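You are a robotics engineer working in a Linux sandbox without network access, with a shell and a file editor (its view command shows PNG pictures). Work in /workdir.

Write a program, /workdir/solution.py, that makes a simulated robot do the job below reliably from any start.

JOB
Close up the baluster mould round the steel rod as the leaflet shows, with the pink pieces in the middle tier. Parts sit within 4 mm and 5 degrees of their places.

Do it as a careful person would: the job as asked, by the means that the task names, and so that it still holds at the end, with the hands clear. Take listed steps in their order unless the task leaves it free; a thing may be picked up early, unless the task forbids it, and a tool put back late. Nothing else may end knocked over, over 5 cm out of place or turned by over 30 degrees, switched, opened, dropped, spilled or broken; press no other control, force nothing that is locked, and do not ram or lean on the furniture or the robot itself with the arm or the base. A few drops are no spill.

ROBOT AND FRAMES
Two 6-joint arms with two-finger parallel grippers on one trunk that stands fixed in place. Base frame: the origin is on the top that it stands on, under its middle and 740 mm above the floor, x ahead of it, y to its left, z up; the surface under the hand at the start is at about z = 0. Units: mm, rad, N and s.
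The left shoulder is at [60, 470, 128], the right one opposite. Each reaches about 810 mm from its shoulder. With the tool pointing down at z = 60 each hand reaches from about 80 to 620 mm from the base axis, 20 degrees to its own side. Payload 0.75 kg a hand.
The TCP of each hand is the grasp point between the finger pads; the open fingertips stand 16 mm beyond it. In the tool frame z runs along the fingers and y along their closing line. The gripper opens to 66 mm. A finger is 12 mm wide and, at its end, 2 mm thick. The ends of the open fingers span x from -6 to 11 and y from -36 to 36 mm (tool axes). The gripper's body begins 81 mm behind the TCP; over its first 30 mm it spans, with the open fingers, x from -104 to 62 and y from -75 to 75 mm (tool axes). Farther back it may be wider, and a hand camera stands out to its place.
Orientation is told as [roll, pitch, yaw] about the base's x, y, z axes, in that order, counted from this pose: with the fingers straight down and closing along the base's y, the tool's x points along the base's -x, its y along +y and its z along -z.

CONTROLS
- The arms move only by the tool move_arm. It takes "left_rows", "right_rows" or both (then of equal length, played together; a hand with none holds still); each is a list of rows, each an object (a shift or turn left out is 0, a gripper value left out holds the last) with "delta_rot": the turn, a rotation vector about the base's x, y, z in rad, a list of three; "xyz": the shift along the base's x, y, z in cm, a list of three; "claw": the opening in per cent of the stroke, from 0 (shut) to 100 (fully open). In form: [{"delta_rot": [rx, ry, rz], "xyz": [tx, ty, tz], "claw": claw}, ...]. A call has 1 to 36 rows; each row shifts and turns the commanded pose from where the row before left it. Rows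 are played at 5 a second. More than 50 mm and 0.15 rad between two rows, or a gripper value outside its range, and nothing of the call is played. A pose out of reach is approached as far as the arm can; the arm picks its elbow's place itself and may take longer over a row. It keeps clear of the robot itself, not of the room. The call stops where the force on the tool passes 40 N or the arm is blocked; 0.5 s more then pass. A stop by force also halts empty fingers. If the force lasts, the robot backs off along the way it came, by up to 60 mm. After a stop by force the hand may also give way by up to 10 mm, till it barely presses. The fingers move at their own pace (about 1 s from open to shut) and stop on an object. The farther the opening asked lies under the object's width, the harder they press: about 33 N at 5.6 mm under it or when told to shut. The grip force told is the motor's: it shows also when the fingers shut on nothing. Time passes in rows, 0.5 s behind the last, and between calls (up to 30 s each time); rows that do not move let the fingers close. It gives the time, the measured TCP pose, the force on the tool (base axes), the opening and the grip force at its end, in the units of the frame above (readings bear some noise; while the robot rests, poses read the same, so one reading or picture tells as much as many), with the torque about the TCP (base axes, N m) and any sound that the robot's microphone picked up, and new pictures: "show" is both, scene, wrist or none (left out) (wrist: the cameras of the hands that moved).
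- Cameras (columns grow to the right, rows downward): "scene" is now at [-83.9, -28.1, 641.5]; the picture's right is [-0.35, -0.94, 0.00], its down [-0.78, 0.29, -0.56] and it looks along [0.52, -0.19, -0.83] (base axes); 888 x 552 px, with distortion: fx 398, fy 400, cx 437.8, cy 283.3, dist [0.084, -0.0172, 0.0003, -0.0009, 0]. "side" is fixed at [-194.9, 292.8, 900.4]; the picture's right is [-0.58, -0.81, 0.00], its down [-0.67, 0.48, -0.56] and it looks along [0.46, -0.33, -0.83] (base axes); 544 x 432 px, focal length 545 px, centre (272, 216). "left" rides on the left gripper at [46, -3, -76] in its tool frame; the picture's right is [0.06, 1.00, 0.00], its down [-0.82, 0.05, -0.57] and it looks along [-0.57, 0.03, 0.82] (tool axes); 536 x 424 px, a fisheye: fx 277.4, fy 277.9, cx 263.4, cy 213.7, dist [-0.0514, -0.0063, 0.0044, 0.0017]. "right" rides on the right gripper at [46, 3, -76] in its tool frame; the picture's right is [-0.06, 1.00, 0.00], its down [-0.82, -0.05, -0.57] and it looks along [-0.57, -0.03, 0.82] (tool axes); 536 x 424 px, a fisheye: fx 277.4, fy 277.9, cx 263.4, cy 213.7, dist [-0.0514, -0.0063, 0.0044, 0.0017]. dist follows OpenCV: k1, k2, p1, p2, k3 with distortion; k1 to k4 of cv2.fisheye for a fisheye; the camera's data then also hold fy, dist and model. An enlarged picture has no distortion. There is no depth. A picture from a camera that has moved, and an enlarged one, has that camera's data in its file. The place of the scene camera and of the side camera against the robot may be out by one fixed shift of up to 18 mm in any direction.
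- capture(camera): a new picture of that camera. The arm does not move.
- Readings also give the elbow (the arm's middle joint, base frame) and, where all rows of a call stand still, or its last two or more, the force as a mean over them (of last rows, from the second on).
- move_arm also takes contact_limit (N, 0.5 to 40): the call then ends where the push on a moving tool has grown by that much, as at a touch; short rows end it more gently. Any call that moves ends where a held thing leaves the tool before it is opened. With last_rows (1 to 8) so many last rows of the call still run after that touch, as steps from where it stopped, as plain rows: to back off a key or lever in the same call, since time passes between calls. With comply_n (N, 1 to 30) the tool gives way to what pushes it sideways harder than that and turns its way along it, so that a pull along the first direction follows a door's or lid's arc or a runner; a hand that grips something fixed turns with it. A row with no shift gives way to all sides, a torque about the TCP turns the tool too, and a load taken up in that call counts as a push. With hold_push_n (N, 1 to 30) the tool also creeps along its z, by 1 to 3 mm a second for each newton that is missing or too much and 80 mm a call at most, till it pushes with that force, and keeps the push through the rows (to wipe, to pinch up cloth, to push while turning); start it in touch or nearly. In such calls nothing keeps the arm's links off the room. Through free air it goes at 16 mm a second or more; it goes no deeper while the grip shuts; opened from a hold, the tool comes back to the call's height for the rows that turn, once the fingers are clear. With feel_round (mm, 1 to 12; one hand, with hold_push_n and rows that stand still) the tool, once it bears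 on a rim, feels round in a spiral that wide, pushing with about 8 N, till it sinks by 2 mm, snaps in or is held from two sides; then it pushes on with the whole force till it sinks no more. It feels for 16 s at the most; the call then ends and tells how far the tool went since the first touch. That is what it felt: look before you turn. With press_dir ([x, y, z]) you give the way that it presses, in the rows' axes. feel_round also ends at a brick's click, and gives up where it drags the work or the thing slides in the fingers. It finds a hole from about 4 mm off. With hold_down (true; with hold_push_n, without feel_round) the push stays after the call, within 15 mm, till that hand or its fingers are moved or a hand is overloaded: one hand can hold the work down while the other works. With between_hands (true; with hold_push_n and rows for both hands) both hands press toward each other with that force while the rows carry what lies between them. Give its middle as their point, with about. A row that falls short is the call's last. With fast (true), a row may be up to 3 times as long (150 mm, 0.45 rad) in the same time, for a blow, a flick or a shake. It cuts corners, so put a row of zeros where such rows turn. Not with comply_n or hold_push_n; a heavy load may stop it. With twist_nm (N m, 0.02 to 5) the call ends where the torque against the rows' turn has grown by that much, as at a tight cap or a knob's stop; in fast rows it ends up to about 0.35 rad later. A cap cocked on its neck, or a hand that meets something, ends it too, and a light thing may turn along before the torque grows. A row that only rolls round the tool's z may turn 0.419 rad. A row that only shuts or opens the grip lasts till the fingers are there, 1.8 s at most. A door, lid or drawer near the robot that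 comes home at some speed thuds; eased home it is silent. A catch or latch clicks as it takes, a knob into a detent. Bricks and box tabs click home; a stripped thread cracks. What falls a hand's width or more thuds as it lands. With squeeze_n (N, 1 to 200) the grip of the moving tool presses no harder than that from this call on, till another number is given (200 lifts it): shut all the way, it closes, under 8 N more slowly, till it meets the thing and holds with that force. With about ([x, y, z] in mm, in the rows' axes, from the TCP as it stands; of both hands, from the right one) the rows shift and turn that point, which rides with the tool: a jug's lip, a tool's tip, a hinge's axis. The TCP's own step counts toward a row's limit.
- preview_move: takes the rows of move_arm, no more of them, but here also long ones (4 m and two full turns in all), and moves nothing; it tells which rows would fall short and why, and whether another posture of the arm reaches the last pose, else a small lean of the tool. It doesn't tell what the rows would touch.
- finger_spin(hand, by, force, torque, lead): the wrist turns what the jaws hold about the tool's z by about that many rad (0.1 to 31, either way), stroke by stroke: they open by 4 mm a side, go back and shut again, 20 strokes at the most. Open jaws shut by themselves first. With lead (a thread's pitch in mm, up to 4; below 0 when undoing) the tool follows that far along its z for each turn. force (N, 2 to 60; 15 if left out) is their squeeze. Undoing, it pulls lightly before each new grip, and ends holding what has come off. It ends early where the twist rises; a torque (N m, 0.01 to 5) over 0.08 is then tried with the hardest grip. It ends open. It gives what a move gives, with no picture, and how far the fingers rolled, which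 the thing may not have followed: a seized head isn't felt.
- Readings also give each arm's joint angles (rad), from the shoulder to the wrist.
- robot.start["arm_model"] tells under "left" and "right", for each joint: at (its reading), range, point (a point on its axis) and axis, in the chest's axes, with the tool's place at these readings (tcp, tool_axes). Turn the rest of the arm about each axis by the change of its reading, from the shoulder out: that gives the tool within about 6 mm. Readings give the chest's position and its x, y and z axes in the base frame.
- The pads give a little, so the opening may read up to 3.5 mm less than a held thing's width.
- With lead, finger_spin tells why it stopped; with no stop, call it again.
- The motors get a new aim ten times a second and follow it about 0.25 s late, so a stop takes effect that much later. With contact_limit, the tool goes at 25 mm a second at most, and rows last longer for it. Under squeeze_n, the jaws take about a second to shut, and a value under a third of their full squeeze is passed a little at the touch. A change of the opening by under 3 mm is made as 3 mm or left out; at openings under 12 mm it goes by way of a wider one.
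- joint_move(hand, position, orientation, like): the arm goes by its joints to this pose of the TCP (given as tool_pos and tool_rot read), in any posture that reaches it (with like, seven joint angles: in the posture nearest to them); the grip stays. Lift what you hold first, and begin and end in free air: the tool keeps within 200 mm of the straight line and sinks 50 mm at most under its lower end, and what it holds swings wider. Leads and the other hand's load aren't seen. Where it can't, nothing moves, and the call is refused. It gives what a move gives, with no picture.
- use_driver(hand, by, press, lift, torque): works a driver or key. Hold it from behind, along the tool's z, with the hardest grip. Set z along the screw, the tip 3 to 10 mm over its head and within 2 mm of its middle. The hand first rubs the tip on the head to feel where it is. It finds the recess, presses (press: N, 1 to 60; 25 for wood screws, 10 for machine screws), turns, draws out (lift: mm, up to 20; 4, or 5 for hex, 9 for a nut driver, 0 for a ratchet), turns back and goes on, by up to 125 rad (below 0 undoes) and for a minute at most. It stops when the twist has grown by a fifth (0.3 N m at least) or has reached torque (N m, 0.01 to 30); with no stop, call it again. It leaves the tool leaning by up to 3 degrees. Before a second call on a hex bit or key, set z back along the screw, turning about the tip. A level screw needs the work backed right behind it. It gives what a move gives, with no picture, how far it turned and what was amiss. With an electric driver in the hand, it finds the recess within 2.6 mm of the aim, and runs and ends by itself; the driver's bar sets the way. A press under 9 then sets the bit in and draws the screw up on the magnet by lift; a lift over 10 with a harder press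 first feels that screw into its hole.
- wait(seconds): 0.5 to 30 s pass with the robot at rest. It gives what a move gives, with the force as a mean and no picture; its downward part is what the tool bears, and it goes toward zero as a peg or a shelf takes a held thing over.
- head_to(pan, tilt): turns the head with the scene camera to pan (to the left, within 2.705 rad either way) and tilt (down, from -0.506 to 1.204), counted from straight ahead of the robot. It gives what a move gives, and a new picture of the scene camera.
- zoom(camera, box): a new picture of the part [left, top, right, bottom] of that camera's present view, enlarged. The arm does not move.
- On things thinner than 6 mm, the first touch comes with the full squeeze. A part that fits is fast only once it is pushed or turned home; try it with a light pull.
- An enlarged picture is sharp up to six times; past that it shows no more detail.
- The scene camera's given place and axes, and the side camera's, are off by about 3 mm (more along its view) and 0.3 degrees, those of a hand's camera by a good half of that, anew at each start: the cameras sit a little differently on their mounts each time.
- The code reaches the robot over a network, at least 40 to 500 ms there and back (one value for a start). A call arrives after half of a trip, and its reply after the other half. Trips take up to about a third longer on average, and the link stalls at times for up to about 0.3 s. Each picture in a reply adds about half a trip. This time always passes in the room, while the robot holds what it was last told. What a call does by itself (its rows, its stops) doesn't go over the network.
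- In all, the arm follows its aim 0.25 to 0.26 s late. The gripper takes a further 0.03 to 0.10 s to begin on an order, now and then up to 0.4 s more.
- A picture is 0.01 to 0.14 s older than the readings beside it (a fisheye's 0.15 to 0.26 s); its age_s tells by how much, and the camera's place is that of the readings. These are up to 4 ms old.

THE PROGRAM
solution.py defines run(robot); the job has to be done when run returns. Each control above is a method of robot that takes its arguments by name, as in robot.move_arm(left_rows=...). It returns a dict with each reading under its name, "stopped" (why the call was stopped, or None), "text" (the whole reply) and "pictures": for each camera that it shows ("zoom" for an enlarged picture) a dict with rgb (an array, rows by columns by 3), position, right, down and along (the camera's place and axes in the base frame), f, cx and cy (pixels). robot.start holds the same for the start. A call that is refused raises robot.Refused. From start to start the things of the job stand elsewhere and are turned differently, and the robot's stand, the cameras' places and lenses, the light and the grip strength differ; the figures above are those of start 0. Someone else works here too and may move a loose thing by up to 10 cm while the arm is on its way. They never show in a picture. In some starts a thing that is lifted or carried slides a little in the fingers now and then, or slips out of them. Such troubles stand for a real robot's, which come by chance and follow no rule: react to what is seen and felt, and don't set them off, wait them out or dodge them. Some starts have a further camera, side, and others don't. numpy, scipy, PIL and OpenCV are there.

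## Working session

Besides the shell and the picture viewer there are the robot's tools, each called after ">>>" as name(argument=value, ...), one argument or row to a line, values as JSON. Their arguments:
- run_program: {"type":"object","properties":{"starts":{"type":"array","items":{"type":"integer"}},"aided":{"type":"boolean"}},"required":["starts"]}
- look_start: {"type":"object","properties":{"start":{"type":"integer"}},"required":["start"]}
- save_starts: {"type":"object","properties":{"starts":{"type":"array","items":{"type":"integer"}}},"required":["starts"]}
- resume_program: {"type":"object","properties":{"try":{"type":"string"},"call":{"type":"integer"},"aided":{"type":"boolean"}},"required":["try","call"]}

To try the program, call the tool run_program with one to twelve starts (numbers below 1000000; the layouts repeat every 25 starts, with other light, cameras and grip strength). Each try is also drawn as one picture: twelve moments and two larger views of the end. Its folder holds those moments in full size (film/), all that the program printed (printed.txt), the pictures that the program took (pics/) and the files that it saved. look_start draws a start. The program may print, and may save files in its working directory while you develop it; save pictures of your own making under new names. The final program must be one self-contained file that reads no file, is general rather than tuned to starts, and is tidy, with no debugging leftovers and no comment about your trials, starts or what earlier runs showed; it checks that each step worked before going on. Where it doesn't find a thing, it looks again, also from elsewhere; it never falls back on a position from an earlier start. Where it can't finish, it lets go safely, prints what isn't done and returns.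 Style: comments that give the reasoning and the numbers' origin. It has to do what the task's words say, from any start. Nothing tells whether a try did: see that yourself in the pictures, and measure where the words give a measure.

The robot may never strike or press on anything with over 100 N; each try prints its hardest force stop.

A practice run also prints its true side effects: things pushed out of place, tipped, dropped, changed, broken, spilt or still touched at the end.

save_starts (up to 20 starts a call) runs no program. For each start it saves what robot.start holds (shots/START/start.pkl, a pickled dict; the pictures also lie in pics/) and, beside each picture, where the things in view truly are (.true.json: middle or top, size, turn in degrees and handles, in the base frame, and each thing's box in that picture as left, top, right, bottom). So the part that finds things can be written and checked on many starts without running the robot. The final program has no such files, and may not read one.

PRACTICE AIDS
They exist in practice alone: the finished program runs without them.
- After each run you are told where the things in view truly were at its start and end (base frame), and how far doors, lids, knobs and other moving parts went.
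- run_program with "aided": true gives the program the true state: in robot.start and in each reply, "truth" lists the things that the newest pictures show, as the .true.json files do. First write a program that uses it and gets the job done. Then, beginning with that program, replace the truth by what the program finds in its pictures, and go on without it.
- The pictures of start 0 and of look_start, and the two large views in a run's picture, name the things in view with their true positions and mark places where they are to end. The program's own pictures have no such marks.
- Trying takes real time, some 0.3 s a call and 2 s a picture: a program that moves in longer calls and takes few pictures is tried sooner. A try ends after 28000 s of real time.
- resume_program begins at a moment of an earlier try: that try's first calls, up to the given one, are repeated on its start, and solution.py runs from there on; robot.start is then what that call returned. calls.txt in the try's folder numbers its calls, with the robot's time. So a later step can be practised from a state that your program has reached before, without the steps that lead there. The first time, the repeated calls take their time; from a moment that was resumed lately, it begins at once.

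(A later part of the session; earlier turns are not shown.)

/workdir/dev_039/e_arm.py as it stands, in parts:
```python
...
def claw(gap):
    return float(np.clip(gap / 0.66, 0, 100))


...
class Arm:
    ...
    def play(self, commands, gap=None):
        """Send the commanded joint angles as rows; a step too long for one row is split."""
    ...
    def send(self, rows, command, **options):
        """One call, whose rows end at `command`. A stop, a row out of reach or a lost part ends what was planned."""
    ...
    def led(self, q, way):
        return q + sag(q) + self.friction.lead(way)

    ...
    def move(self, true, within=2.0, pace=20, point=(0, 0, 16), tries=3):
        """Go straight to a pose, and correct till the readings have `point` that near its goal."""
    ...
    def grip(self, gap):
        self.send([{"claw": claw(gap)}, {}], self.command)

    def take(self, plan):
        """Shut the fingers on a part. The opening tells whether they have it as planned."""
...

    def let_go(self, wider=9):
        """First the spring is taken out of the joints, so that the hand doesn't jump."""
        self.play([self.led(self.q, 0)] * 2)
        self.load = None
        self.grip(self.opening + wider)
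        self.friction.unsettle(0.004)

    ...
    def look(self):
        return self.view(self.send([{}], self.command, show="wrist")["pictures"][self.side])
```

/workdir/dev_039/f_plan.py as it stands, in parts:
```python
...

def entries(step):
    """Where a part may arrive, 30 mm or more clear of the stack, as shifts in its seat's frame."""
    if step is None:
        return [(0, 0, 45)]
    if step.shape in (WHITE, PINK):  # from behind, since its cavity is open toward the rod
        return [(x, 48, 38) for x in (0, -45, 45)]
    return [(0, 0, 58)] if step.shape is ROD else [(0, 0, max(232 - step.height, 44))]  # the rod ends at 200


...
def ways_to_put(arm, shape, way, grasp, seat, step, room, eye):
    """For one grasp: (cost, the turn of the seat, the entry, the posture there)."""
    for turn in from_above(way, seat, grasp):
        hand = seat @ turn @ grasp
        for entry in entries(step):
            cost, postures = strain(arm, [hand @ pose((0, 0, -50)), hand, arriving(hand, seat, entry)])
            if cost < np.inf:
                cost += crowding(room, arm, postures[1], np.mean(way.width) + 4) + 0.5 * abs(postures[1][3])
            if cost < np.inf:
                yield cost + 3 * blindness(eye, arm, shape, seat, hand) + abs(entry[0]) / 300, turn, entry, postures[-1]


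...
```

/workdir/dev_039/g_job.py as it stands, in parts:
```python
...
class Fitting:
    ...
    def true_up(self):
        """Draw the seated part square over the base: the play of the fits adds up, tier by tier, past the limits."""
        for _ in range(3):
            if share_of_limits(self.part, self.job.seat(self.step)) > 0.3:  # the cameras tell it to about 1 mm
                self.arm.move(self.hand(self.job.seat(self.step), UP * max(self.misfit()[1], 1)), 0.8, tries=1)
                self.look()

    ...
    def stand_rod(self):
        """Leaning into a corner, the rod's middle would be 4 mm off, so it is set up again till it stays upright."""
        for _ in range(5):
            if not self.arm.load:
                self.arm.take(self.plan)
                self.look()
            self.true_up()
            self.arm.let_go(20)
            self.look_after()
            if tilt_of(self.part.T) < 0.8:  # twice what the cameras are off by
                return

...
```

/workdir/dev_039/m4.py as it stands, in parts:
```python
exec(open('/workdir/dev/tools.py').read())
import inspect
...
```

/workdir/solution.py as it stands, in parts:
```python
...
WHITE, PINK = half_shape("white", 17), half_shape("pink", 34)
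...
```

```bash
cd /workdir && grep -n -B9 -A8 "shut to" runs/043_start95/log.txt | cut -c1-200; grep -n "PICK" runs/043_start95/log.txt | cut -c1-200; grep -o "in\[[^]]*\]" runs/04[123]*/log.txt | awk -F: '{k=$1; c[k]++; if(c[k]%7==1) printf "%s %s\n",substr(k,6,12),$2}' | cut -c1-32 | paste - - - - - | head -24
```

```text
54-[113 t214]   see x10 3.0s m0.84 78/161 88/214 90/356 dh [-0.3  0.5 -0.3 -0.1  0.   0.1] in[ 8.1  2.3 -0.3 -0.6  6.   0.3] OFF[0.6 0.2 5. ][ 0.8 -1.1  0.2]
55-[119 t225]   see x9 0.8s m0.83 80/179 83/211 90/351 dh [ 0.2 -0.4  0.3  0.  -0.  -0. ] REST[-0.4  0.5 -0.1][2.1 1.4 0. ]
56-[120 t228]   grip 6.5
57-[122 t230]   see x10 2.7s m0.84 78/162 89/215 89/354 dh [ 0.   0.3 -0.1 -0.1  0.   0.1] in[ 7.8  2.3  1.  -0.8  6.2  0.7] OFF[1.2 0.1 5.1][ 1.  -1.2 -0.1]
58-[123 t235]   move 1 [1.9 0.6]
59-[125 t236]   see x10 2.8s m0.84 79/162 86/216 89/353 dh [-0.1  0.2 -0.1 -0.  -0.   0.1] in[ 8.   2.3  1.1 -1.   5.6  0.9] OFF[ 0.6 -0.1  6.5][-0.   0.2 -0. ]
60-[131 t248]   see x19 2.6s m0.80 79/188 74/211 90/354 dh [-0.1 -0.4  0.2  0.2 -0.2 -0.1] REST[ 0.2  0.1 -0.2][-0.8 -1.2  0. ]
61-[132 t253]   grip 0.0
62-[133 t255]   grip 34.0
63:[133 t255] PRINT setback: the fingers shut to 0.0 mm on the rod
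64-[134 t258]   move 1 [1.6 0.4]
65-[136 t269]   travel left miss [-1.  -0.7  3.8] q [0.0, -0.16, 1.56, -0.01, 1.73, 0.01]
66-[148 t269] TRACE rod loose [331.4 105.2   8.2] r[  2.1   2.3 -90.1]
67-[149 t269] STOCK leaflet [564.1 115.2  -0. ] -90 | rod holder [501.  345.8  -0.1] 77 | white half [424.5 483.3   0.3] 76 | white half [303.4 295.3   0.5] -77 | white half [134.4 222.5   0.6] -65 | 
68-[151 t269]   choose 6.6s
69-[151 t269] PICK rod right lean40d cost4.1 [331.4 105.2   8.2] r[  2.6   1.6 -75.1] entry (0, 0, 58)
70-[152 t292]   travel right miss [-4.4  3.5  1.8] q [0.91, 0.7, 1.02, 0.65, 1.01, -1.19]
71-[154 t293]   see x11 2.2s m0.81 79/187 88/211 89/394 74/438 dh [ 8.6  2.1 -6.7 -1.4 -3.1  5.4] off[ 16.5 -42.7  50.1  -1.4  -3.8   6.1] moved[-2.7 -0.6  0. ]
17:[31 t7] PICK rod left lean50d cost1.3 [500.9 345.8   5.9] r[-0.1 -0.3 76.7] entry (0, 0, 58)
69:[151 t269] PICK rod right lean40d cost4.1 [331.4 105.2   8.2] r[  2.6   1.6 -75.1] entry (0, 0, 58)
041_start20/ in[-1.6 -1.1  2.4  	041_start20/ in[ 1.9  1.1  4.4 -	041_start20/ in[-0.8  0.5 96.8 -	041_start207 in[ 0.7 -1.7  4.9  	041_start207 in[-0.9 -1.5 -0.7  
041_start28/ in[-1.1 -2.8  3.2  	041_start28/ in[ 2.3 -3.6  6.1 -	041_start28/ in[ 0.9 -3.9 98.3  	041_start51/ in[ 0.1 -2.4  2.2 -	041_start51/ in[ 1.9 -2.5 -0.9  
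041_start59/ in[-0.8 -2.2  4.7  	041_start59/ in[-0.  -2.6  1.7 -	041_start59/ in[ 0.8 -1.2 -0.5  	041_start59/ in[-0.2 -1.1 74.7  	041_start61/ in[ 6.  -2.3  2.5  
041_start61/ in[-0.4 -3.1 73.6  	041_start84/ in[-0.3 -1.   2.   	041_start84/ in[ 3.3 -0.6 -1.5 -	041_start84/ in[ 3.9 -0.8 95.   	041_start95/ in[-1.4  2.5  3.1  
041_start95/ in[-2.2  2.1  4.2 -	041_start95/ in[ 2.4  2.  99.6 -	042_start20/ in[-1.9 -0.8  4.1 -	042_start20/ in[-0.2  0.3  1.8  	042_start20/ in[-5.3  0.3 15.2  
042_start207 in[ 0.7 -1.9  4.4 -	042_start207 in[-0.2 -1.6  8.5 -	042_start207 in[-4.2 -1.5 18.2 -	042_start28/ in[ 0.8 -3.5  3.4  	042_start28/ in[ 0.5 -3.1 -2.6 -
042_start28/ in[-2.2 -3.4  1.9 -	042_start51/ in[ 0.8 -2.6  3.6  	042_start51/ in[ 2.1 -2.6 -1.7  	042_start51/ in[ 1.  -2.8  3.7  	042_start84/ in[-0.3 -1.1  0.6  
042_start84/ in[-2.8 -0.4  1.4  	042_start84/ in[-2.8 -0.7  4.3 -	042_start95/ in[-1.3  2.6  5.6 -	042_start95/ in[ 1.3  2.4  6.  -	042_start95/ in[ 1.8  2.2  7.6 -
043_start207 in[-1.2 -1.9  2.9  	043_start207 in[-3.6 -1.8  8.8 -	043_start207 in[-10.3  -1.6  22.	043_start51/ in[-0.  -2.4  2.5  	043_start51/ in[ 0.9 -2.3  2.9 -
043_start51/ in[-1.4 -2.4  8.2  	043_start84/ in[-0.8 -0.9  2.6  	043_start84/ in[ 0.1 -0.6  2.  -	043_start84/ in[ 3.3 -0.4  7.1 -	043_start95/ in[-1.2  2.6  4.8  
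043_start95/ in[ 4.2  2.3  4.  -	043_start95/ in[ 1.2  1.2  0.7 -	043_start95/ in[ 4.8  1.1 -1.4 -	043_start95/ in[-0.5  1.3  5.7  	043_start95/ in[-1.3  0.8 17.5  
```

```bash
cd /workdir && grep -h "^\[.*PICK .* half" runs/0[12]*/log.txt runs/032*/log.txt | grep -o "lean[0-9]*[ud]\|entry.*" | paste - - | sort | uniq -c | sort -k3,4 | awk '{printf "%s:%s%s  ",$1,$2,$4} END{print ""}' | fold -w 200; cat dev/ed.txt; python3 - <<'E'
exec(open('/workdir/dev/ed.txt').read())
e=Ed('/workdir/dev/f_plan.py') if False else None
def rep(f,a,b):
    s=open('/workdir/dev/'+f).read(); assert s.count(a)==1,(f,a,s.count(a)); open('/workdir/dev/'+f,'w').write(s.replace(a,b))
rep('f_plan.py','''def entries(step):
    """Where a part may arrive, 30 mm or more clear of the stack, as shifts in its seat's frame."""
    if step is None:
        return [(0, 0, 45)]
    if step.shape in (WHITE, PINK):  # from behind, since its cavity is open toward the rod
        return [(x, 48, 38) for x in (0, -45, 45)]
''','''def entries(step, grasp):
    """Where a part may arrive, 30 mm or more clear of the stack, as shifts in its seat's frame.

    A half comes from behind, since its cavity is open toward the rod. It may come from one side to spare the arm's
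    reach, but only so far from its free end's side that the finger passes the rod by 10 mm.
    """
    if step is None:
        return [(0, 0, 45)]
    if step.shape in (WHITE, PINK):
        return [(x * np.sign(grasp[0, 3]), 48, 38) for x in (0, 45, -25)]
''')
rep('f_plan.py','for entry in entries(step):','for entry in entries(step, turn @ grasp):')
rep('e_arm.py','''        self.send([{"claw": claw(gap)}, {}], self.command)
''','''        self.send([{"claw": claw(gap)}, {}], self.command, squeeze_n=200)  # 200 lifts any limit
''')
rep('e_arm.py','''    def let_go(self, wider=9):
        """First the spring is taken out of the joints, so that the hand doesn't jump."""
        self.play([self.led(self.q, 0)] * 2)
        self.load = None
''','''    def let_go(self, wider=9, softly=False):
        """First the spring is taken out of the joints, and `softly` also out of the pads, so that nothing jumps."""
        self.play([self.led(self.q, 0)] * 2)
        self.load = None
        if softly:
            self.send([{}] * 8, self.command, squeeze_n=2)
''')
rep('g_job.py','''        """Leaning into a corner, the rod's middle would be 4 mm off, so it is set up again till it stays upright."""
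        for _ in range(5):
            if not self.arm.load:
                self.arm.take(self.plan)
                self.look()
            self.true_up()
            self.arm.let_go(20)
''','''        """Set the rod up till it stays upright: leaning into a corner of its hole, its middle would be over 4 mm off.

        On its 5.4 mm foot it tips at 1.6 degrees, so the least jolt from the fingers can topple it.
        """
        for _ in range(10):
            if not self.arm.load:
                self.arm.move(self.part.T @ self.plan.grasp, 1.5, pace=10)
                self.arm.take(self.plan)
                self.look()
            self.true_up()
            self.arm.let_go(20, softly=True)
''')
E
./build.sh && awk 'length>120' solution.py | wc -l; grep -n "entries(" dev/*.py
```

```text
1:lean28d(-45,  1:lean34u(-45,  3:lean20d(-45,  3:lean20u(-45,  28:lean28u(-45,  1:lean39u(0,  2:lean33u(0,  2:lean4u(0,  3:lean12d(0,  3:lean20d(0,  4:lean44d(0,  4:lean4d(0,  7:lean12u(0,  7:lean36u
(0,  8:lean20u(0,  12:lean34u(0,  13:lean28d(0,  182:lean28u(0,  2:lean4d(45,  8:lean36u(45,  38:lean28u(45,  
class Ed:
    def __init__(s,p): s.p='/workdir/dev/'+p; s.s=open(s.p).read()
    def rep(s,a,b):
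        assert s.s.count(a)==1,(s.s.count(a),a); s.s=s.s.replace(a,b); s.save()
    def span(s,a,b,new):
        i=s.s.index(a); j=s.s.index(b,i) if b else len(s.s); s.s=s.s[:i]+new+s.s[j:]; s.save()
    def save(s): open(s.p,'w').write(s.s)
2012 solution.py
0
dev/f_plan.py:217:def entries(step, grasp):
dev/f_plan.py:243:        for entry in entries(step, turn @ grasp):
```

>>> run_program(
  starts=[212,213,214,215,216,217,218,219,220,221,222,223],
)

```text
start 212: the program ran to its end; ended at 961 s after 501 calls; force stops 0; side effects: none; picture: runs/044_start212/film.png
truly, at the start (base frame, mm): steel rod middle [519.0, 301.0, 101.0], turned -57.0 degrees; white mould piece middle [183.0, 202.0, 25.0], turned -80.0 degrees; white mould piece middle [388.0, 397.0, 25.0], turned 86.0 degrees; blue frame middle [237.0, -109.0, 8.0], turned 177.0 degrees; pink mould piece middle [162.0, 327.0, 25.0], turned -59.0 degrees; pink mould piece middle [415.0, 272.0, 25.0], turned 77.0 degrees; blue frame middle [125.0, -277.0, 8.0], turned 35.0 degrees; white mould piece middle [312.0, 234.0, 25.0], turned -106.0 degrees; white mould piece middle [305.0, 399.0, 25.0], turned 90.0 degrees; green top plate middle [423.0, -130.0, 10.0], turned 94.0 degrees; pouring spout middle [550.0, -304.0, 19.0], turned -155.0 degrees; rod holder middle [519.0, 301.0, 18.0], turned -57.0 degrees; leaflet middle [627.0, 15.0, 133.0], turned -86.0 degrees
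truly, at the end (base frame, mm): steel rod middle [320.0, 50.0, 105.0], turned -103.0 degrees; white mould piece middle [298.0, 50.0, 155.0], turned 90.0 degrees; white mould piece middle [299.0, 51.0, 55.0], turned 90.0 degrees; blue frame middle [320.0, 50.0, 80.0], turned 90.0 degrees; pink mould piece middle [299.0, 51.0, 105.0], turned 89.0 degrees; pink mould piece middle [343.0, 50.0, 105.0], turned -90.0 degrees; blue frame middle [320.0, 50.0, 130.0], turned -90.0 degrees; white mould piece middle [343.0, 51.0, 55.0], turned -90.0 degrees; white mould piece middle [342.0, 50.0, 155.0], turned -90.0 degrees; green top plate middle [320.0, 50.0, 182.0], turned 90.0 degrees; pouring spout middle [319.0, 49.0, 201.0], turned 177.0 degrees; rod holder middle [518.0, 301.0, 18.0], turned -57.0 degrees
the mould is closed

start 213: the program ran to its end; ended at 1208 s after 666 calls; force stops 0; side effects: none; picture: runs/044_start213/film.png
truly, at the start (base frame, mm): steel rod middle [475.0, 164.0, 101.0], turned -113.0 degrees; white mould piece middle [111.0, 24.0, 25.0], turned -89.0 degrees; white mould piece middle [400.0, 286.0, 25.0], turned 88.0 degrees; blue frame middle [144.0, -242.0, 8.0], turned 9.0 degrees; pink mould piece middle [120.0, 280.0, 25.0], turned -106.0 degrees; pink mould piece middle [491.0, 31.0, 25.0], turned 74.0 degrees; blue frame middle [238.0, -452.0, 8.0], turned 71.0 degrees; white mould piece middle [257.0, 118.0, 25.0], turned -65.0 degrees; white mould piece middle [315.0, 307.0, 25.0], turned 117.0 degrees; green top plate middle [447.0, -213.0, 10.0], turned 62.0 degrees; pouring spout middle [492.0, -417.0, 19.0], turned -175.0 degrees; rod holder middle [475.0, 164.0, 18.0], turned -113.0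 degrees; leaflet middle [654.0, -73.0, 133.0], turned -89.0 degrees
truly, at the end (base frame, mm): steel rod middle [320.0, -50.0, 105.0], turned -136.0 degrees; white mould piece middle [343.0, -49.0, 55.0], turned -90.0 degrees; white mould piece middle [343.0, -50.0, 155.0], turned -90.0 degrees; blue frame middle [321.0, -50.0, 80.0], turned -90.0 degrees; pink mould piece middle [343.0, -50.0, 105.0], turned -90.0 degrees; pink mould piece middle [298.0, -50.0, 105.0], turned 90.0 degrees; blue frame middle [321.0, -49.0, 130.0], turned -90.0 degrees; white mould piece middle [299.0, -50.0, 155.0], turned 90.0 degrees; white mould piece middle [299.0, -49.0, 55.0], turned 90.0 degrees; green top plate middle [320.0, -49.0, 182.0], turned 90.0 degrees; pouring spout middle [319.0, -50.0, 201.0], turned -169.0 degrees; rod holder middle [472.0, 166.0, 18.0], turned -113.0 degrees
setback: the white half isn't where it should be
setback: it left the fingers
setback: it left the fingers
setback: it left the fingers
the mould is closed

start 214: the program ran to its end; ended at 1136 s after 592 calls; force stops 0; side effects: none; picture: runs/044_start214/film.png
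truly, at the start (base frame, mm): steel rod middle [475.0, 103.0, 101.0], turned -89.0 degrees; white mould piece middle [147.0, 82.0, 25.0], turned -111.0 degrees; white mould piece middle [397.0, 204.0, 25.0], turned 92.0 degrees; blue frame middle [288.0, -272.0, 8.0], turned -167.0 degrees; pink mould piece middle [160.0, 222.0, 25.0], turned -80.0 degrees; pink mould piece middle [473.0, -8.0, 25.0], turned 102.0 degrees; blue frame middle [328.0, -509.0, 8.0], turned 169.0 degrees; white mould piece middle [303.0, 65.0, 25.0], turned -76.0 degrees; white mould piece middle [329.0, 228.0, 25.0], turned 99.0 degrees; green top plate middle [462.0, -307.0, 10.0], turned 89.0 degrees; pouring spout middle [584.0, -397.0, 19.0], turned -2.0 degrees; rod holder middle [475.0, 103.0, 18.0], turned -89.0 degrees; leaflet middle [649.0, -100.0, 133.0], turned -90.0 degrees
truly, at the end (base frame, mm): steel rod middle [320.0, -100.0, 105.0], turned -109.0 degrees; white mould piece middle [342.0, -101.0, 155.0], turned -89.0 degrees; white mould piece middle [299.0, -100.0, 55.0], turned 90.0 degrees; blue frame middle [321.0, -101.0, 130.0], turned 91.0 degrees; pink mould piece middle [344.0, -100.0, 105.0], turned -89.0 degrees; pink mould piece middle [300.0, -101.0, 105.0], turned 91.0 degrees; blue frame middle [321.0, -100.0, 80.0], turned 90.0 degrees; white mould piece middle [343.0, -100.0, 55.0], turned -90.0 degrees; white mould piece middle [298.0, -101.0, 155.0], turned 91.0 degrees; green top plate middle [319.0, -100.0, 182.0], turned 91.0 degrees; pouring spout middle [319.0, -101.0, 201.0], turned 29.0 degrees
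the mould is closed

start 215: the program ran to its end; ended at 1112 s after 500 calls; force stops 0; side effects: none; picture: runs/044_start215/film.png
truly, at the start (base frame, mm): steel rod middle [573.0, 248.0, 101.0], turned -112.0 degrees; white mould piece middle [133.0, 48.0, 25.0], turned -98.0 degrees; white mould piece middle [392.0, 337.0, 25.0], turned 103.0 degrees; blue frame middle [224.0, -215.0, 8.0], turned -141.0 degrees; pink mould piece middle [151.0, 223.0, 25.0], turned -126.0 degrees; pink mould piece middle [467.0, 144.0, 25.0], turned 125.0 degrees; blue frame middle [510.0, -460.0, 8.0], turned 9.0 degrees; white mould piece middle [275.0, 175.0, 25.0], turned -111.0 degrees; white mould piece middle [305.0, 359.0, 25.0], turned 102.0 degrees; green top plate middle [456.0, -230.0, 10.0], turned -81.0 degrees; pouring spout middle [294.0, -474.0, 19.0], turned 78.0 degrees; rod holder middle [573.0, 248.0, 18.0], turned -112.0 degrees; leaflet middle [651.0, -44.0, 133.0], turned -94.0 degrees
truly, at the end (base frame, mm): steel rod middle [320.0, 0.0, 105.0], turned -163.0 degrees; white mould piece middle [343.0, 0.0, 55.0], turned -90.0 degrees; white mould piece middle [299.0, 0.0, 55.0], turned 90.0 degrees; blue frame middle [321.0, 1.0, 80.0], turned 90.0 degrees; pink mould piece middle [343.0, 1.0, 105.0], turned -90.0 degrees; pink mould piece middle [299.0, 1.0, 105.0], turned 90.0 degrees; blue frame middle [320.0, 0.0, 130.0], turned 90.0 degrees; white mould piece middle [341.0, 0.0, 155.0], turned -89.0 degrees; white mould piece middle [298.0, 0.0, 155.0], turned 91.0 degrees; green top plate middle [319.0, 0.0, 182.0], turned -89.0 degrees; pouring spout middle [319.0, 0.0, 201.0], turned 76.0 degrees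; rod holder middle [570.0, 248.0, 18.0], turned -112.0 degrees
the mould is closed

start 216: the program ran to its end; ended at 996 s after 501 calls; force stops 0; side effects: none; picture: runs/044_start216/film.png
truly, at the start (base frame, mm): steel rod middle [524.0, 357.0, 101.0], turned -65.0 degrees; white mould piece middle [172.0, 155.0, 25.0], turned -85.0 degrees; white mould piece middle [416.0, 406.0, 25.0], turned 77.0 degrees; blue frame middle [261.0, -104.0, 8.0], turned -17.0 degrees; pink mould piece middle [257.0, 485.0, 25.0], turned -99.0 degrees; pink mould piece middle [451.0, 174.0, 25.0], turned 123.0 degrees; blue frame middle [151.0, -297.0, 8.0], turned 118.0 degrees; white mould piece middle [268.0, 297.0, 25.0], turned -92.0 degrees; white mould piece middle [331.0, 438.0, 25.0], turned 83.0 degrees; green top plate middle [445.0, -100.0, 10.0], turned -87.0 degrees; pouring spout middle [352.0, -303.0, 19.0], turned -49.0 degrees; rod holder middle [524.0, 357.0, 18.0], turned -65.0 degrees
truly, at the end (base frame, mm): steel rod middle [320.0, 100.0, 105.0], turned -121.0 degrees; white mould piece middle [343.0, 100.0, 55.0], turned -90.0 degrees; white mould piece middle [299.0, 100.0, 55.0], turned 90.0 degrees; blue frame middle [321.0, 100.0, 80.0], turned -90.0 degrees; pink mould piece middle [343.0, 100.0, 105.0], turned -90.0 degrees; pink mould piece middle [299.0, 100.0, 105.0], turned 90.0 degrees; blue frame middle [320.0, 100.0, 130.0], turned -90.0 degrees; white mould piece middle [343.0, 100.0, 155.0], turned -90.0 degrees; white mould piece middle [299.0, 101.0, 155.0], turned 90.0 degrees; green top plate middle [320.0, 100.0, 182.0], turned -90.0 degrees; pouring spout middle [320.0, 101.0, 201.0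], turned -105.0 degrees; rod holder middle [524.0, 357.0, 18.0], turned -65.0 degrees
the mould is closed

start 217: the program ran to its end; ended at 990 s after 552 calls; force stops 0; side effects: none; picture: runs/044_start217/film.png
truly, at the start (base frame, mm): steel rod middle [464.0, 108.0, 101.0], turned -88.0 degrees; white mould piece middle [204.0, 84.0, 25.0], turned -98.0 degrees; white mould piece middle [421.0, 269.0, 25.0], turned 95.0 degrees; blue frame middle [150.0, -142.0, 8.0], turned 79.0 degrees; pink mould piece middle [124.0, 231.0, 25.0], turned -118.0 degrees; pink mould piece middle [511.0, -41.0, 25.0], turned 117.0 degrees; blue frame middle [370.0, -478.0, 8.0], turned -157.0 degrees; white mould piece middle [308.0, 83.0, 25.0], turned -98.0 degrees; white mould piece middle [313.0, 264.0, 25.0], turned 100.0 degrees; green top plate middle [443.0, -282.0, 10.0], turned 112.0 degrees; pouring spout middle [626.0, -411.0, 19.0], turned -35.0 degrees; rod holder middle [464.0, 108.0, 18.0], turned -88.0 degrees; leaflet middle [673.0, -71.0, 133.0], turned -90.0 degrees
truly, at the end (base frame, mm): steel rod middle [320.0, -100.0, 105.0], turned -15.0 degrees; white mould piece middle [342.0, -101.0, 155.0], turned -89.0 degrees; white mould piece middle [297.0, -101.0, 55.0], turned 90.0 degrees; blue frame middle [320.0, -101.0, 130.0], turned 91.0 degrees; pink mould piece middle [341.0, -101.0, 105.0], turned -89.0 degrees; pink mould piece middle [298.0, -102.0, 105.0], turned 91.0 degrees; blue frame middle [319.0, -101.0, 80.0], turned 91.0 degrees; white mould piece middle [341.0, -101.0, 55.0], turned -90.0 degrees; white mould piece middle [299.0, -102.0, 155.0], turned 91.0 degrees; green top plate middle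 [320.0, -102.0, 182.0], turned 91.0 degrees; pouring spout middle [320.0, -101.0, 201.0], turned 54.0 degrees
setback: the frame isn't where it should be
the mould is closed

start 218: the program ran to its end; ended at 1037 s after 490 calls; force stops 0; side effects: none; picture: runs/044_start218/film.png
truly, at the start (base frame, mm): steel rod middle [587.0, 148.0, 101.0], turned -66.0 degrees; white mould piece middle [238.0, 136.0, 25.0], turned -79.0 degrees; white mould piece middle [396.0, 278.0, 25.0], turned 81.0 degrees; blue frame middle [162.0, -219.0, 8.0], turned 104.0 degrees; pink mould piece middle [113.0, 240.0, 25.0], turned -59.0 degrees; pink mould piece middle [424.0, 106.0, 25.0], turned 102.0 degrees; blue frame middle [289.0, -432.0, 8.0], turned -87.0 degrees; white mould piece middle [319.0, 108.0, 25.0], turned -89.0 degrees; white mould piece middle [313.0, 249.0, 25.0], turned 88.0 degrees; green top plate middle [458.0, -234.0, 10.0], turned 91.0 degrees; pouring spout middle [477.0, -435.0, 19.0], turned -91.0 degrees; rod holder middle [587.0, 148.0, 18.0], turned -66.0 degrees; leaflet middle [643.0, -121.0, 133.0], turned -89.0 degrees
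truly, at the end (base frame, mm): steel rod middle [320.0, -50.0, 105.0], turned -122.0 degrees; white mould piece middle [341.0, -51.0, 155.0], turned -90.0 degrees; white mould piece middle [298.0, -50.0, 55.0], turned 91.0 degrees; blue frame middle [318.0, -51.0, 130.0], turned 90.0 degrees; pink mould piece middle [341.0, -51.0, 105.0], turned -90.0 degrees; pink mould piece middle [297.0, -51.0, 105.0], turned 91.0 degrees; blue frame middle [320.0, -51.0, 80.0], turned -89.0 degrees; white mould piece middle [342.0, -50.0, 55.0], turned -89.0 degrees; white mould piece middle [297.0, -51.0, 155.0], turned 90.0 degrees; green top plate middle [319.0, -51.0, 182.0], turned 90.0 degrees; pouring spout middle [319.0, -51.0, 201.0], turned -119.0 degrees
the mould is closed

start 219: the program ran to its end; ended at 955 s after 593 calls; force stops 0; side effects: none; picture: runs/044_start219/film.png
truly, at the start (base frame, mm): steel rod middle [568.0, 264.0, 101.0], turned -94.0 degrees; white mould piece middle [234.0, 211.0, 25.0], turned -88.0 degrees; white mould piece middle [409.0, 364.0, 25.0], turned 83.0 degrees; blue frame middle [146.0, -20.0, 8.0], turned 72.0 degrees; pink mould piece middle [195.0, 332.0, 25.0], turned -75.0 degrees; pink mould piece middle [490.0, 137.0, 25.0], turned 70.0 degrees; blue frame middle [204.0, -354.0, 8.0], turned -169.0 degrees; white mould piece middle [309.0, 205.0, 25.0], turned -79.0 degrees; white mould piece middle [321.0, 338.0, 25.0], turned 79.0 degrees; green top plate middle [413.0, -281.0, 10.0], turned -94.0 degrees; pouring spout middle [390.0, -494.0, 19.0], turned -4.0 degrees; leaflet middle [666.0, -47.0, 133.0], turned -92.0 degrees; rod holder middle [568.0, 264.0, 18.0], turned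 -94.0 degrees
truly, at the end (base frame, mm): steel rod middle [320.0, 0.0, 105.0], turned -144.0 degrees; white mould piece middle [342.0, 0.0, 55.0], turned -90.0 degrees; white mould piece middle [299.0, 0.0, 55.0], turned 90.0 degrees; blue frame middle [320.0, 0.0, 130.0], turned 91.0 degrees; pink mould piece middle [298.0, 0.0, 105.0], turned 90.0 degrees; pink mould piece middle [342.0, 0.0, 105.0], turned -90.0 degrees; blue frame middle [320.0, 0.0, 80.0], turned 91.0 degrees; white mould piece middle [342.0, 0.0, 155.0], turned -90.0 degrees; white mould piece middle [298.0, 0.0, 155.0], turned 90.0 degrees; green top plate middle [320.0, 0.0, 182.0], turned -90.0 degrees; pouring spout middle [319.0, 0.0, 201.0], turned -42.0 degrees; rod holder middle [567.0, 265.0, 18.0], turned -94.0 degrees
setback: the frame isn't where it should be
the mould is closed

start 220: the program ran to its end; ended at 1017 s after 557 calls; force stops 0; side effects: none; picture: runs/044_start220/film.png
truly, at the start (base frame, mm): steel rod middle [492.0, 341.0, 101.0], turned -103.0 degrees; white mould piece middle [146.0, 227.0, 25.0], turned -65.0 degrees; white mould piece middle [394.0, 484.0, 25.0], turned 76.0 degrees; blue frame middle [268.0, -59.0, 8.0], turned 167.0 degrees; pink mould piece middle [231.0, 461.0, 25.0], turned -81.0 degrees; pink mould piece middle [433.0, 213.0, 25.0], turned 117.0 degrees; blue frame middle [176.0, -244.0, 8.0], turned -125.0 degrees; white mould piece middle [317.0, 296.0, 25.0], turned -77.0 degrees; white mould piece middle [298.0, 434.0, 25.0], turned 91.0 degrees; green top plate middle [454.0, -142.0, 10.0], turned -85.0 degrees; pouring spout middle [314.0, -307.0, 19.0], turned 15.0 degrees; rod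 holder middle [492.0, 341.0, 18.0], turned -103.0 degrees
truly, at the end (base frame, mm): steel rod middle [320.0, 100.0, 105.0], turned -151.0 degrees; white mould piece middle [298.0, 101.0, 155.0], turned 91.0 degrees; white mould piece middle [298.0, 100.0, 55.0], turned 90.0 degrees; blue frame middle [320.0, 100.0, 80.0], turned 91.0 degrees; pink mould piece middle [298.0, 99.0, 105.0], turned 91.0 degrees; pink mould piece middle [342.0, 100.0, 105.0], turned -89.0 degrees; blue frame middle [320.0, 100.0, 130.0], turned -89.0 degrees; white mould piece middle [342.0, 100.0, 55.0], turned -90.0 degrees; white mould piece middle [342.0, 101.0, 155.0], turned -89.0 degrees; green top plate middle [320.0, 101.0, 182.0], turned -89.0 degrees; pouring spout middle [320.0, 100.0, 201.0], turned -45.0 degrees; rod holder middle [491.0, 342.0, 18.0], turned -103.0 degrees
setback: the white half isn't where it should be
setback: the right arm can't reach there
setback: the right arm can't reach there
the mould is closed

start 221: the program ran to its end; ended at 957 s after 513 calls; force stops 0; side effects: none; picture: runs/044_start221/film.png
truly, at the start (base frame, mm): steel rod middle [500.0, 232.0, 101.0], turned -123.0 degrees; white mould piece middle [156.0, 75.0, 25.0], turned -131.0 degrees; white mould piece middle [402.0, 264.0, 25.0], turned 83.0 degrees; blue frame middle [138.0, -216.0, 8.0], turned 8.0 degrees; pink mould piece middle [168.0, 249.0, 25.0], turned -99.0 degrees; pink mould piece middle [372.0, 131.0, 25.0], turned 92.0 degrees; blue frame middle [259.0, -536.0, 8.0], turned 101.0 degrees; white mould piece middle [301.0, 99.0, 25.0], turned -94.0 degrees; white mould piece middle [325.0, 254.0, 25.0], turned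 80.0 degrees; green top plate middle [404.0, -323.0, 10.0], turned -163.0 degrees; pouring spout middle [462.0, -556.0, 19.0], turned 96.0 degrees; rod holder middle [500.0, 232.0, 18.0], turned -123.0 degrees; leaflet middle [658.0, -64.0, 133.0], turned -95.0 degrees
truly, at the end (base frame, mm): steel rod middle [320.0, -100.0, 105.0], turned -132.0 degrees; white mould piece middle [342.0, -100.0, 55.0], turned -90.0 degrees; white mould piece middle [299.0, -101.0, 55.0], turned 90.0 degrees; blue frame middle [321.0, -102.0, 130.0], turned 91.0 degrees; pink mould piece middle [344.0, -101.0, 105.0], turned -89.0 degrees; pink mould piece middle [300.0, -102.0, 105.0], turned 91.0 degrees; blue frame middle [321.0, -101.0, 80.0], turned 91.0 degrees; white mould piece middle [343.0, -102.0, 155.0], turned -90.0 degrees; white mould piece middle [299.0, -102.0, 155.0], turned 90.0 degrees; green top plate middle [321.0, -101.0, 182.0], turned -90.0 degrees; pouring spout middle [320.0, -101.0, 201.0], turned 99.0 degrees; rod holder middle [501.0, 232.0, 18.0], turned -123.0 degrees
setback: the frame isn't where it should be
the mould is closed

start 222: the program ran to its end; ended at 874 s after 478 calls; force stops 0; side effects: none; picture: runs/044_start222/film.png
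truly, at the start (base frame, mm): steel rod middle [494.0, 132.0, 101.0], turned -115.0 degrees; white mould piece middle [131.0, 40.0, 25.0], turned -115.0 degrees; white mould piece middle [417.0, 247.0, 25.0], turned 83.0 degrees; blue frame middle [109.0, -185.0, 8.0], turned 130.0 degrees; pink mould piece middle [123.0, 229.0, 25.0], turned -123.0 degrees; pink mould piece middle [461.0, 11.0, 25.0], turned 70.0 degrees; blue frame middle [277.0, -504.0, 8.0], turned 52.0 degrees; white mould piece middle [265.0, 75.0, 25.0], turned -67.0 degrees; white mould piece middle [320.0, 203.0, 25.0], turned 57.0 degrees; green top plate middle [396.0, -292.0, 10.0], turned -90.0 degrees; pouring spout middle [500.0, -485.0, 19.0], turned 24.0 degrees; rod holder middle [494.0, 132.0, 18.0], turned -115.0 degrees; leaflet middle [634.0, -165.0, 133.0], turned -87.0 degrees
truly, at the end (base frame, mm): steel rod middle [320.0, -100.0, 105.0], turned -120.0 degrees; white mould piece middle [342.0, -100.0, 55.0], turned -90.0 degrees; white mould piece middle [299.0, -101.0, 55.0], turned 90.0 degrees; blue frame middle [320.0, -101.0, 80.0], turned 91.0 degrees; pink mould piece middle [342.0, -101.0, 105.0], turned -89.0 degrees; pink mould piece middle [298.0, -101.0, 105.0], turned 91.0 degrees; blue frame middle [319.0, -101.0, 130.0], turned -89.0 degrees; white mould piece middle [342.0, -100.0, 155.0], turned -89.0 degrees; white mould piece middle [298.0, -100.0, 155.0], turned 91.0 degrees; green top plate middle [319.0, -101.0, 182.0], turned -89.0 degrees; pouring spout middle [319.0, -101.0, 201.0], turned 21.0 degrees
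the mould is closed

start 223: the program ran to its end; ended at 1096 s after 479 calls; force stops 0; side effects: none; picture: runs/044_start223/film.png
truly, at the start (base frame, mm): steel rod middle [489.0, 169.0, 101.0], turned -89.0 degrees; white mould piece middle [140.0, 60.0, 25.0], turned -74.0 degrees; white mould piece middle [388.0, 202.0, 25.0], turned 91.0 degrees; blue frame middle [86.0, -245.0, 8.0], turned 68.0 degrees; pink mould piece middle [172.0, 196.0, 25.0], turned -75.0 degrees; pink mould piece middle [417.0, 74.0, 25.0], turned 90.0 degrees; blue frame middle [251.0, -497.0, 8.0], turned 112.0 degrees; white mould piece middle [277.0, 104.0, 25.0], turned -91.0 degrees; white mould piece middle [313.0, 254.0, 25.0], turned 108.0 degrees; green top plate middle [500.0, -329.0, 10.0], turned -9.0 degrees; pouring spout middle [410.0, -462.0, 19.0], turned -173.0 degrees; rod holder middle [489.0, 169.0, 18.0], turned -89.0 degrees; leaflet middle [656.0, -15.0, 133.0], turned -95.0 degrees
truly, at the end (base frame, mm): steel rod middle [320.0, -100.0, 105.0], turned -106.0 degrees; white mould piece middle [342.0, -100.0, 55.0], turned -90.0 degrees; white mould piece middle [297.0, -101.0, 155.0], turned 91.0 degrees; blue frame middle [319.0, -101.0, 130.0], turned 91.0 degrees; pink mould piece middle [342.0, -101.0, 105.0], turned -89.0 degrees; pink mould piece middle [298.0, -101.0, 105.0], turned 91.0 degrees; blue frame middle [320.0, -100.0, 80.0], turned 91.0 degrees; white mould piece middle [341.0, -101.0, 155.0], turned -89.0 degrees; white mould piece middle [298.0, -100.0, 55.0], turned 90.0 degrees; green top plate middle [319.0, -101.0, 182.0], turned -89.0 degrees; pouring spout middle [319.0, -101.0, 201.0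], turned -173.0 degrees; rod holder middle [488.0, 170.0, 18.0], turned -89.0 degrees
the mould is closed
```

```bash
cd /workdir && cmp solution.py runs/044_start213/solution.py && echo same && rm -rf dev_044 && cp -r dev dev_044 && cp solution.py /workdir/dev_044/solution_clean.txt && cat runs/044_start213/printed.txt && grep -n "open(\|truth\|import " solution.py
```

```text
same
setback: the white half isn't where it should be
setback: it left the fingers
setback: it left the fingers
setback: it left the fingers
the mould is closed
9:import copy
10:from collections import namedtuple
11:from contextlib import suppress
12:from functools import cache
13:from itertools import islice
15:import cv2
16:import numpy as np
17:from scipy.spatial.transform import Rotation
1492:        def in_the_open(point, margin):  # the foot of the base, of the leaflet or of the wall would pass for a rod
```

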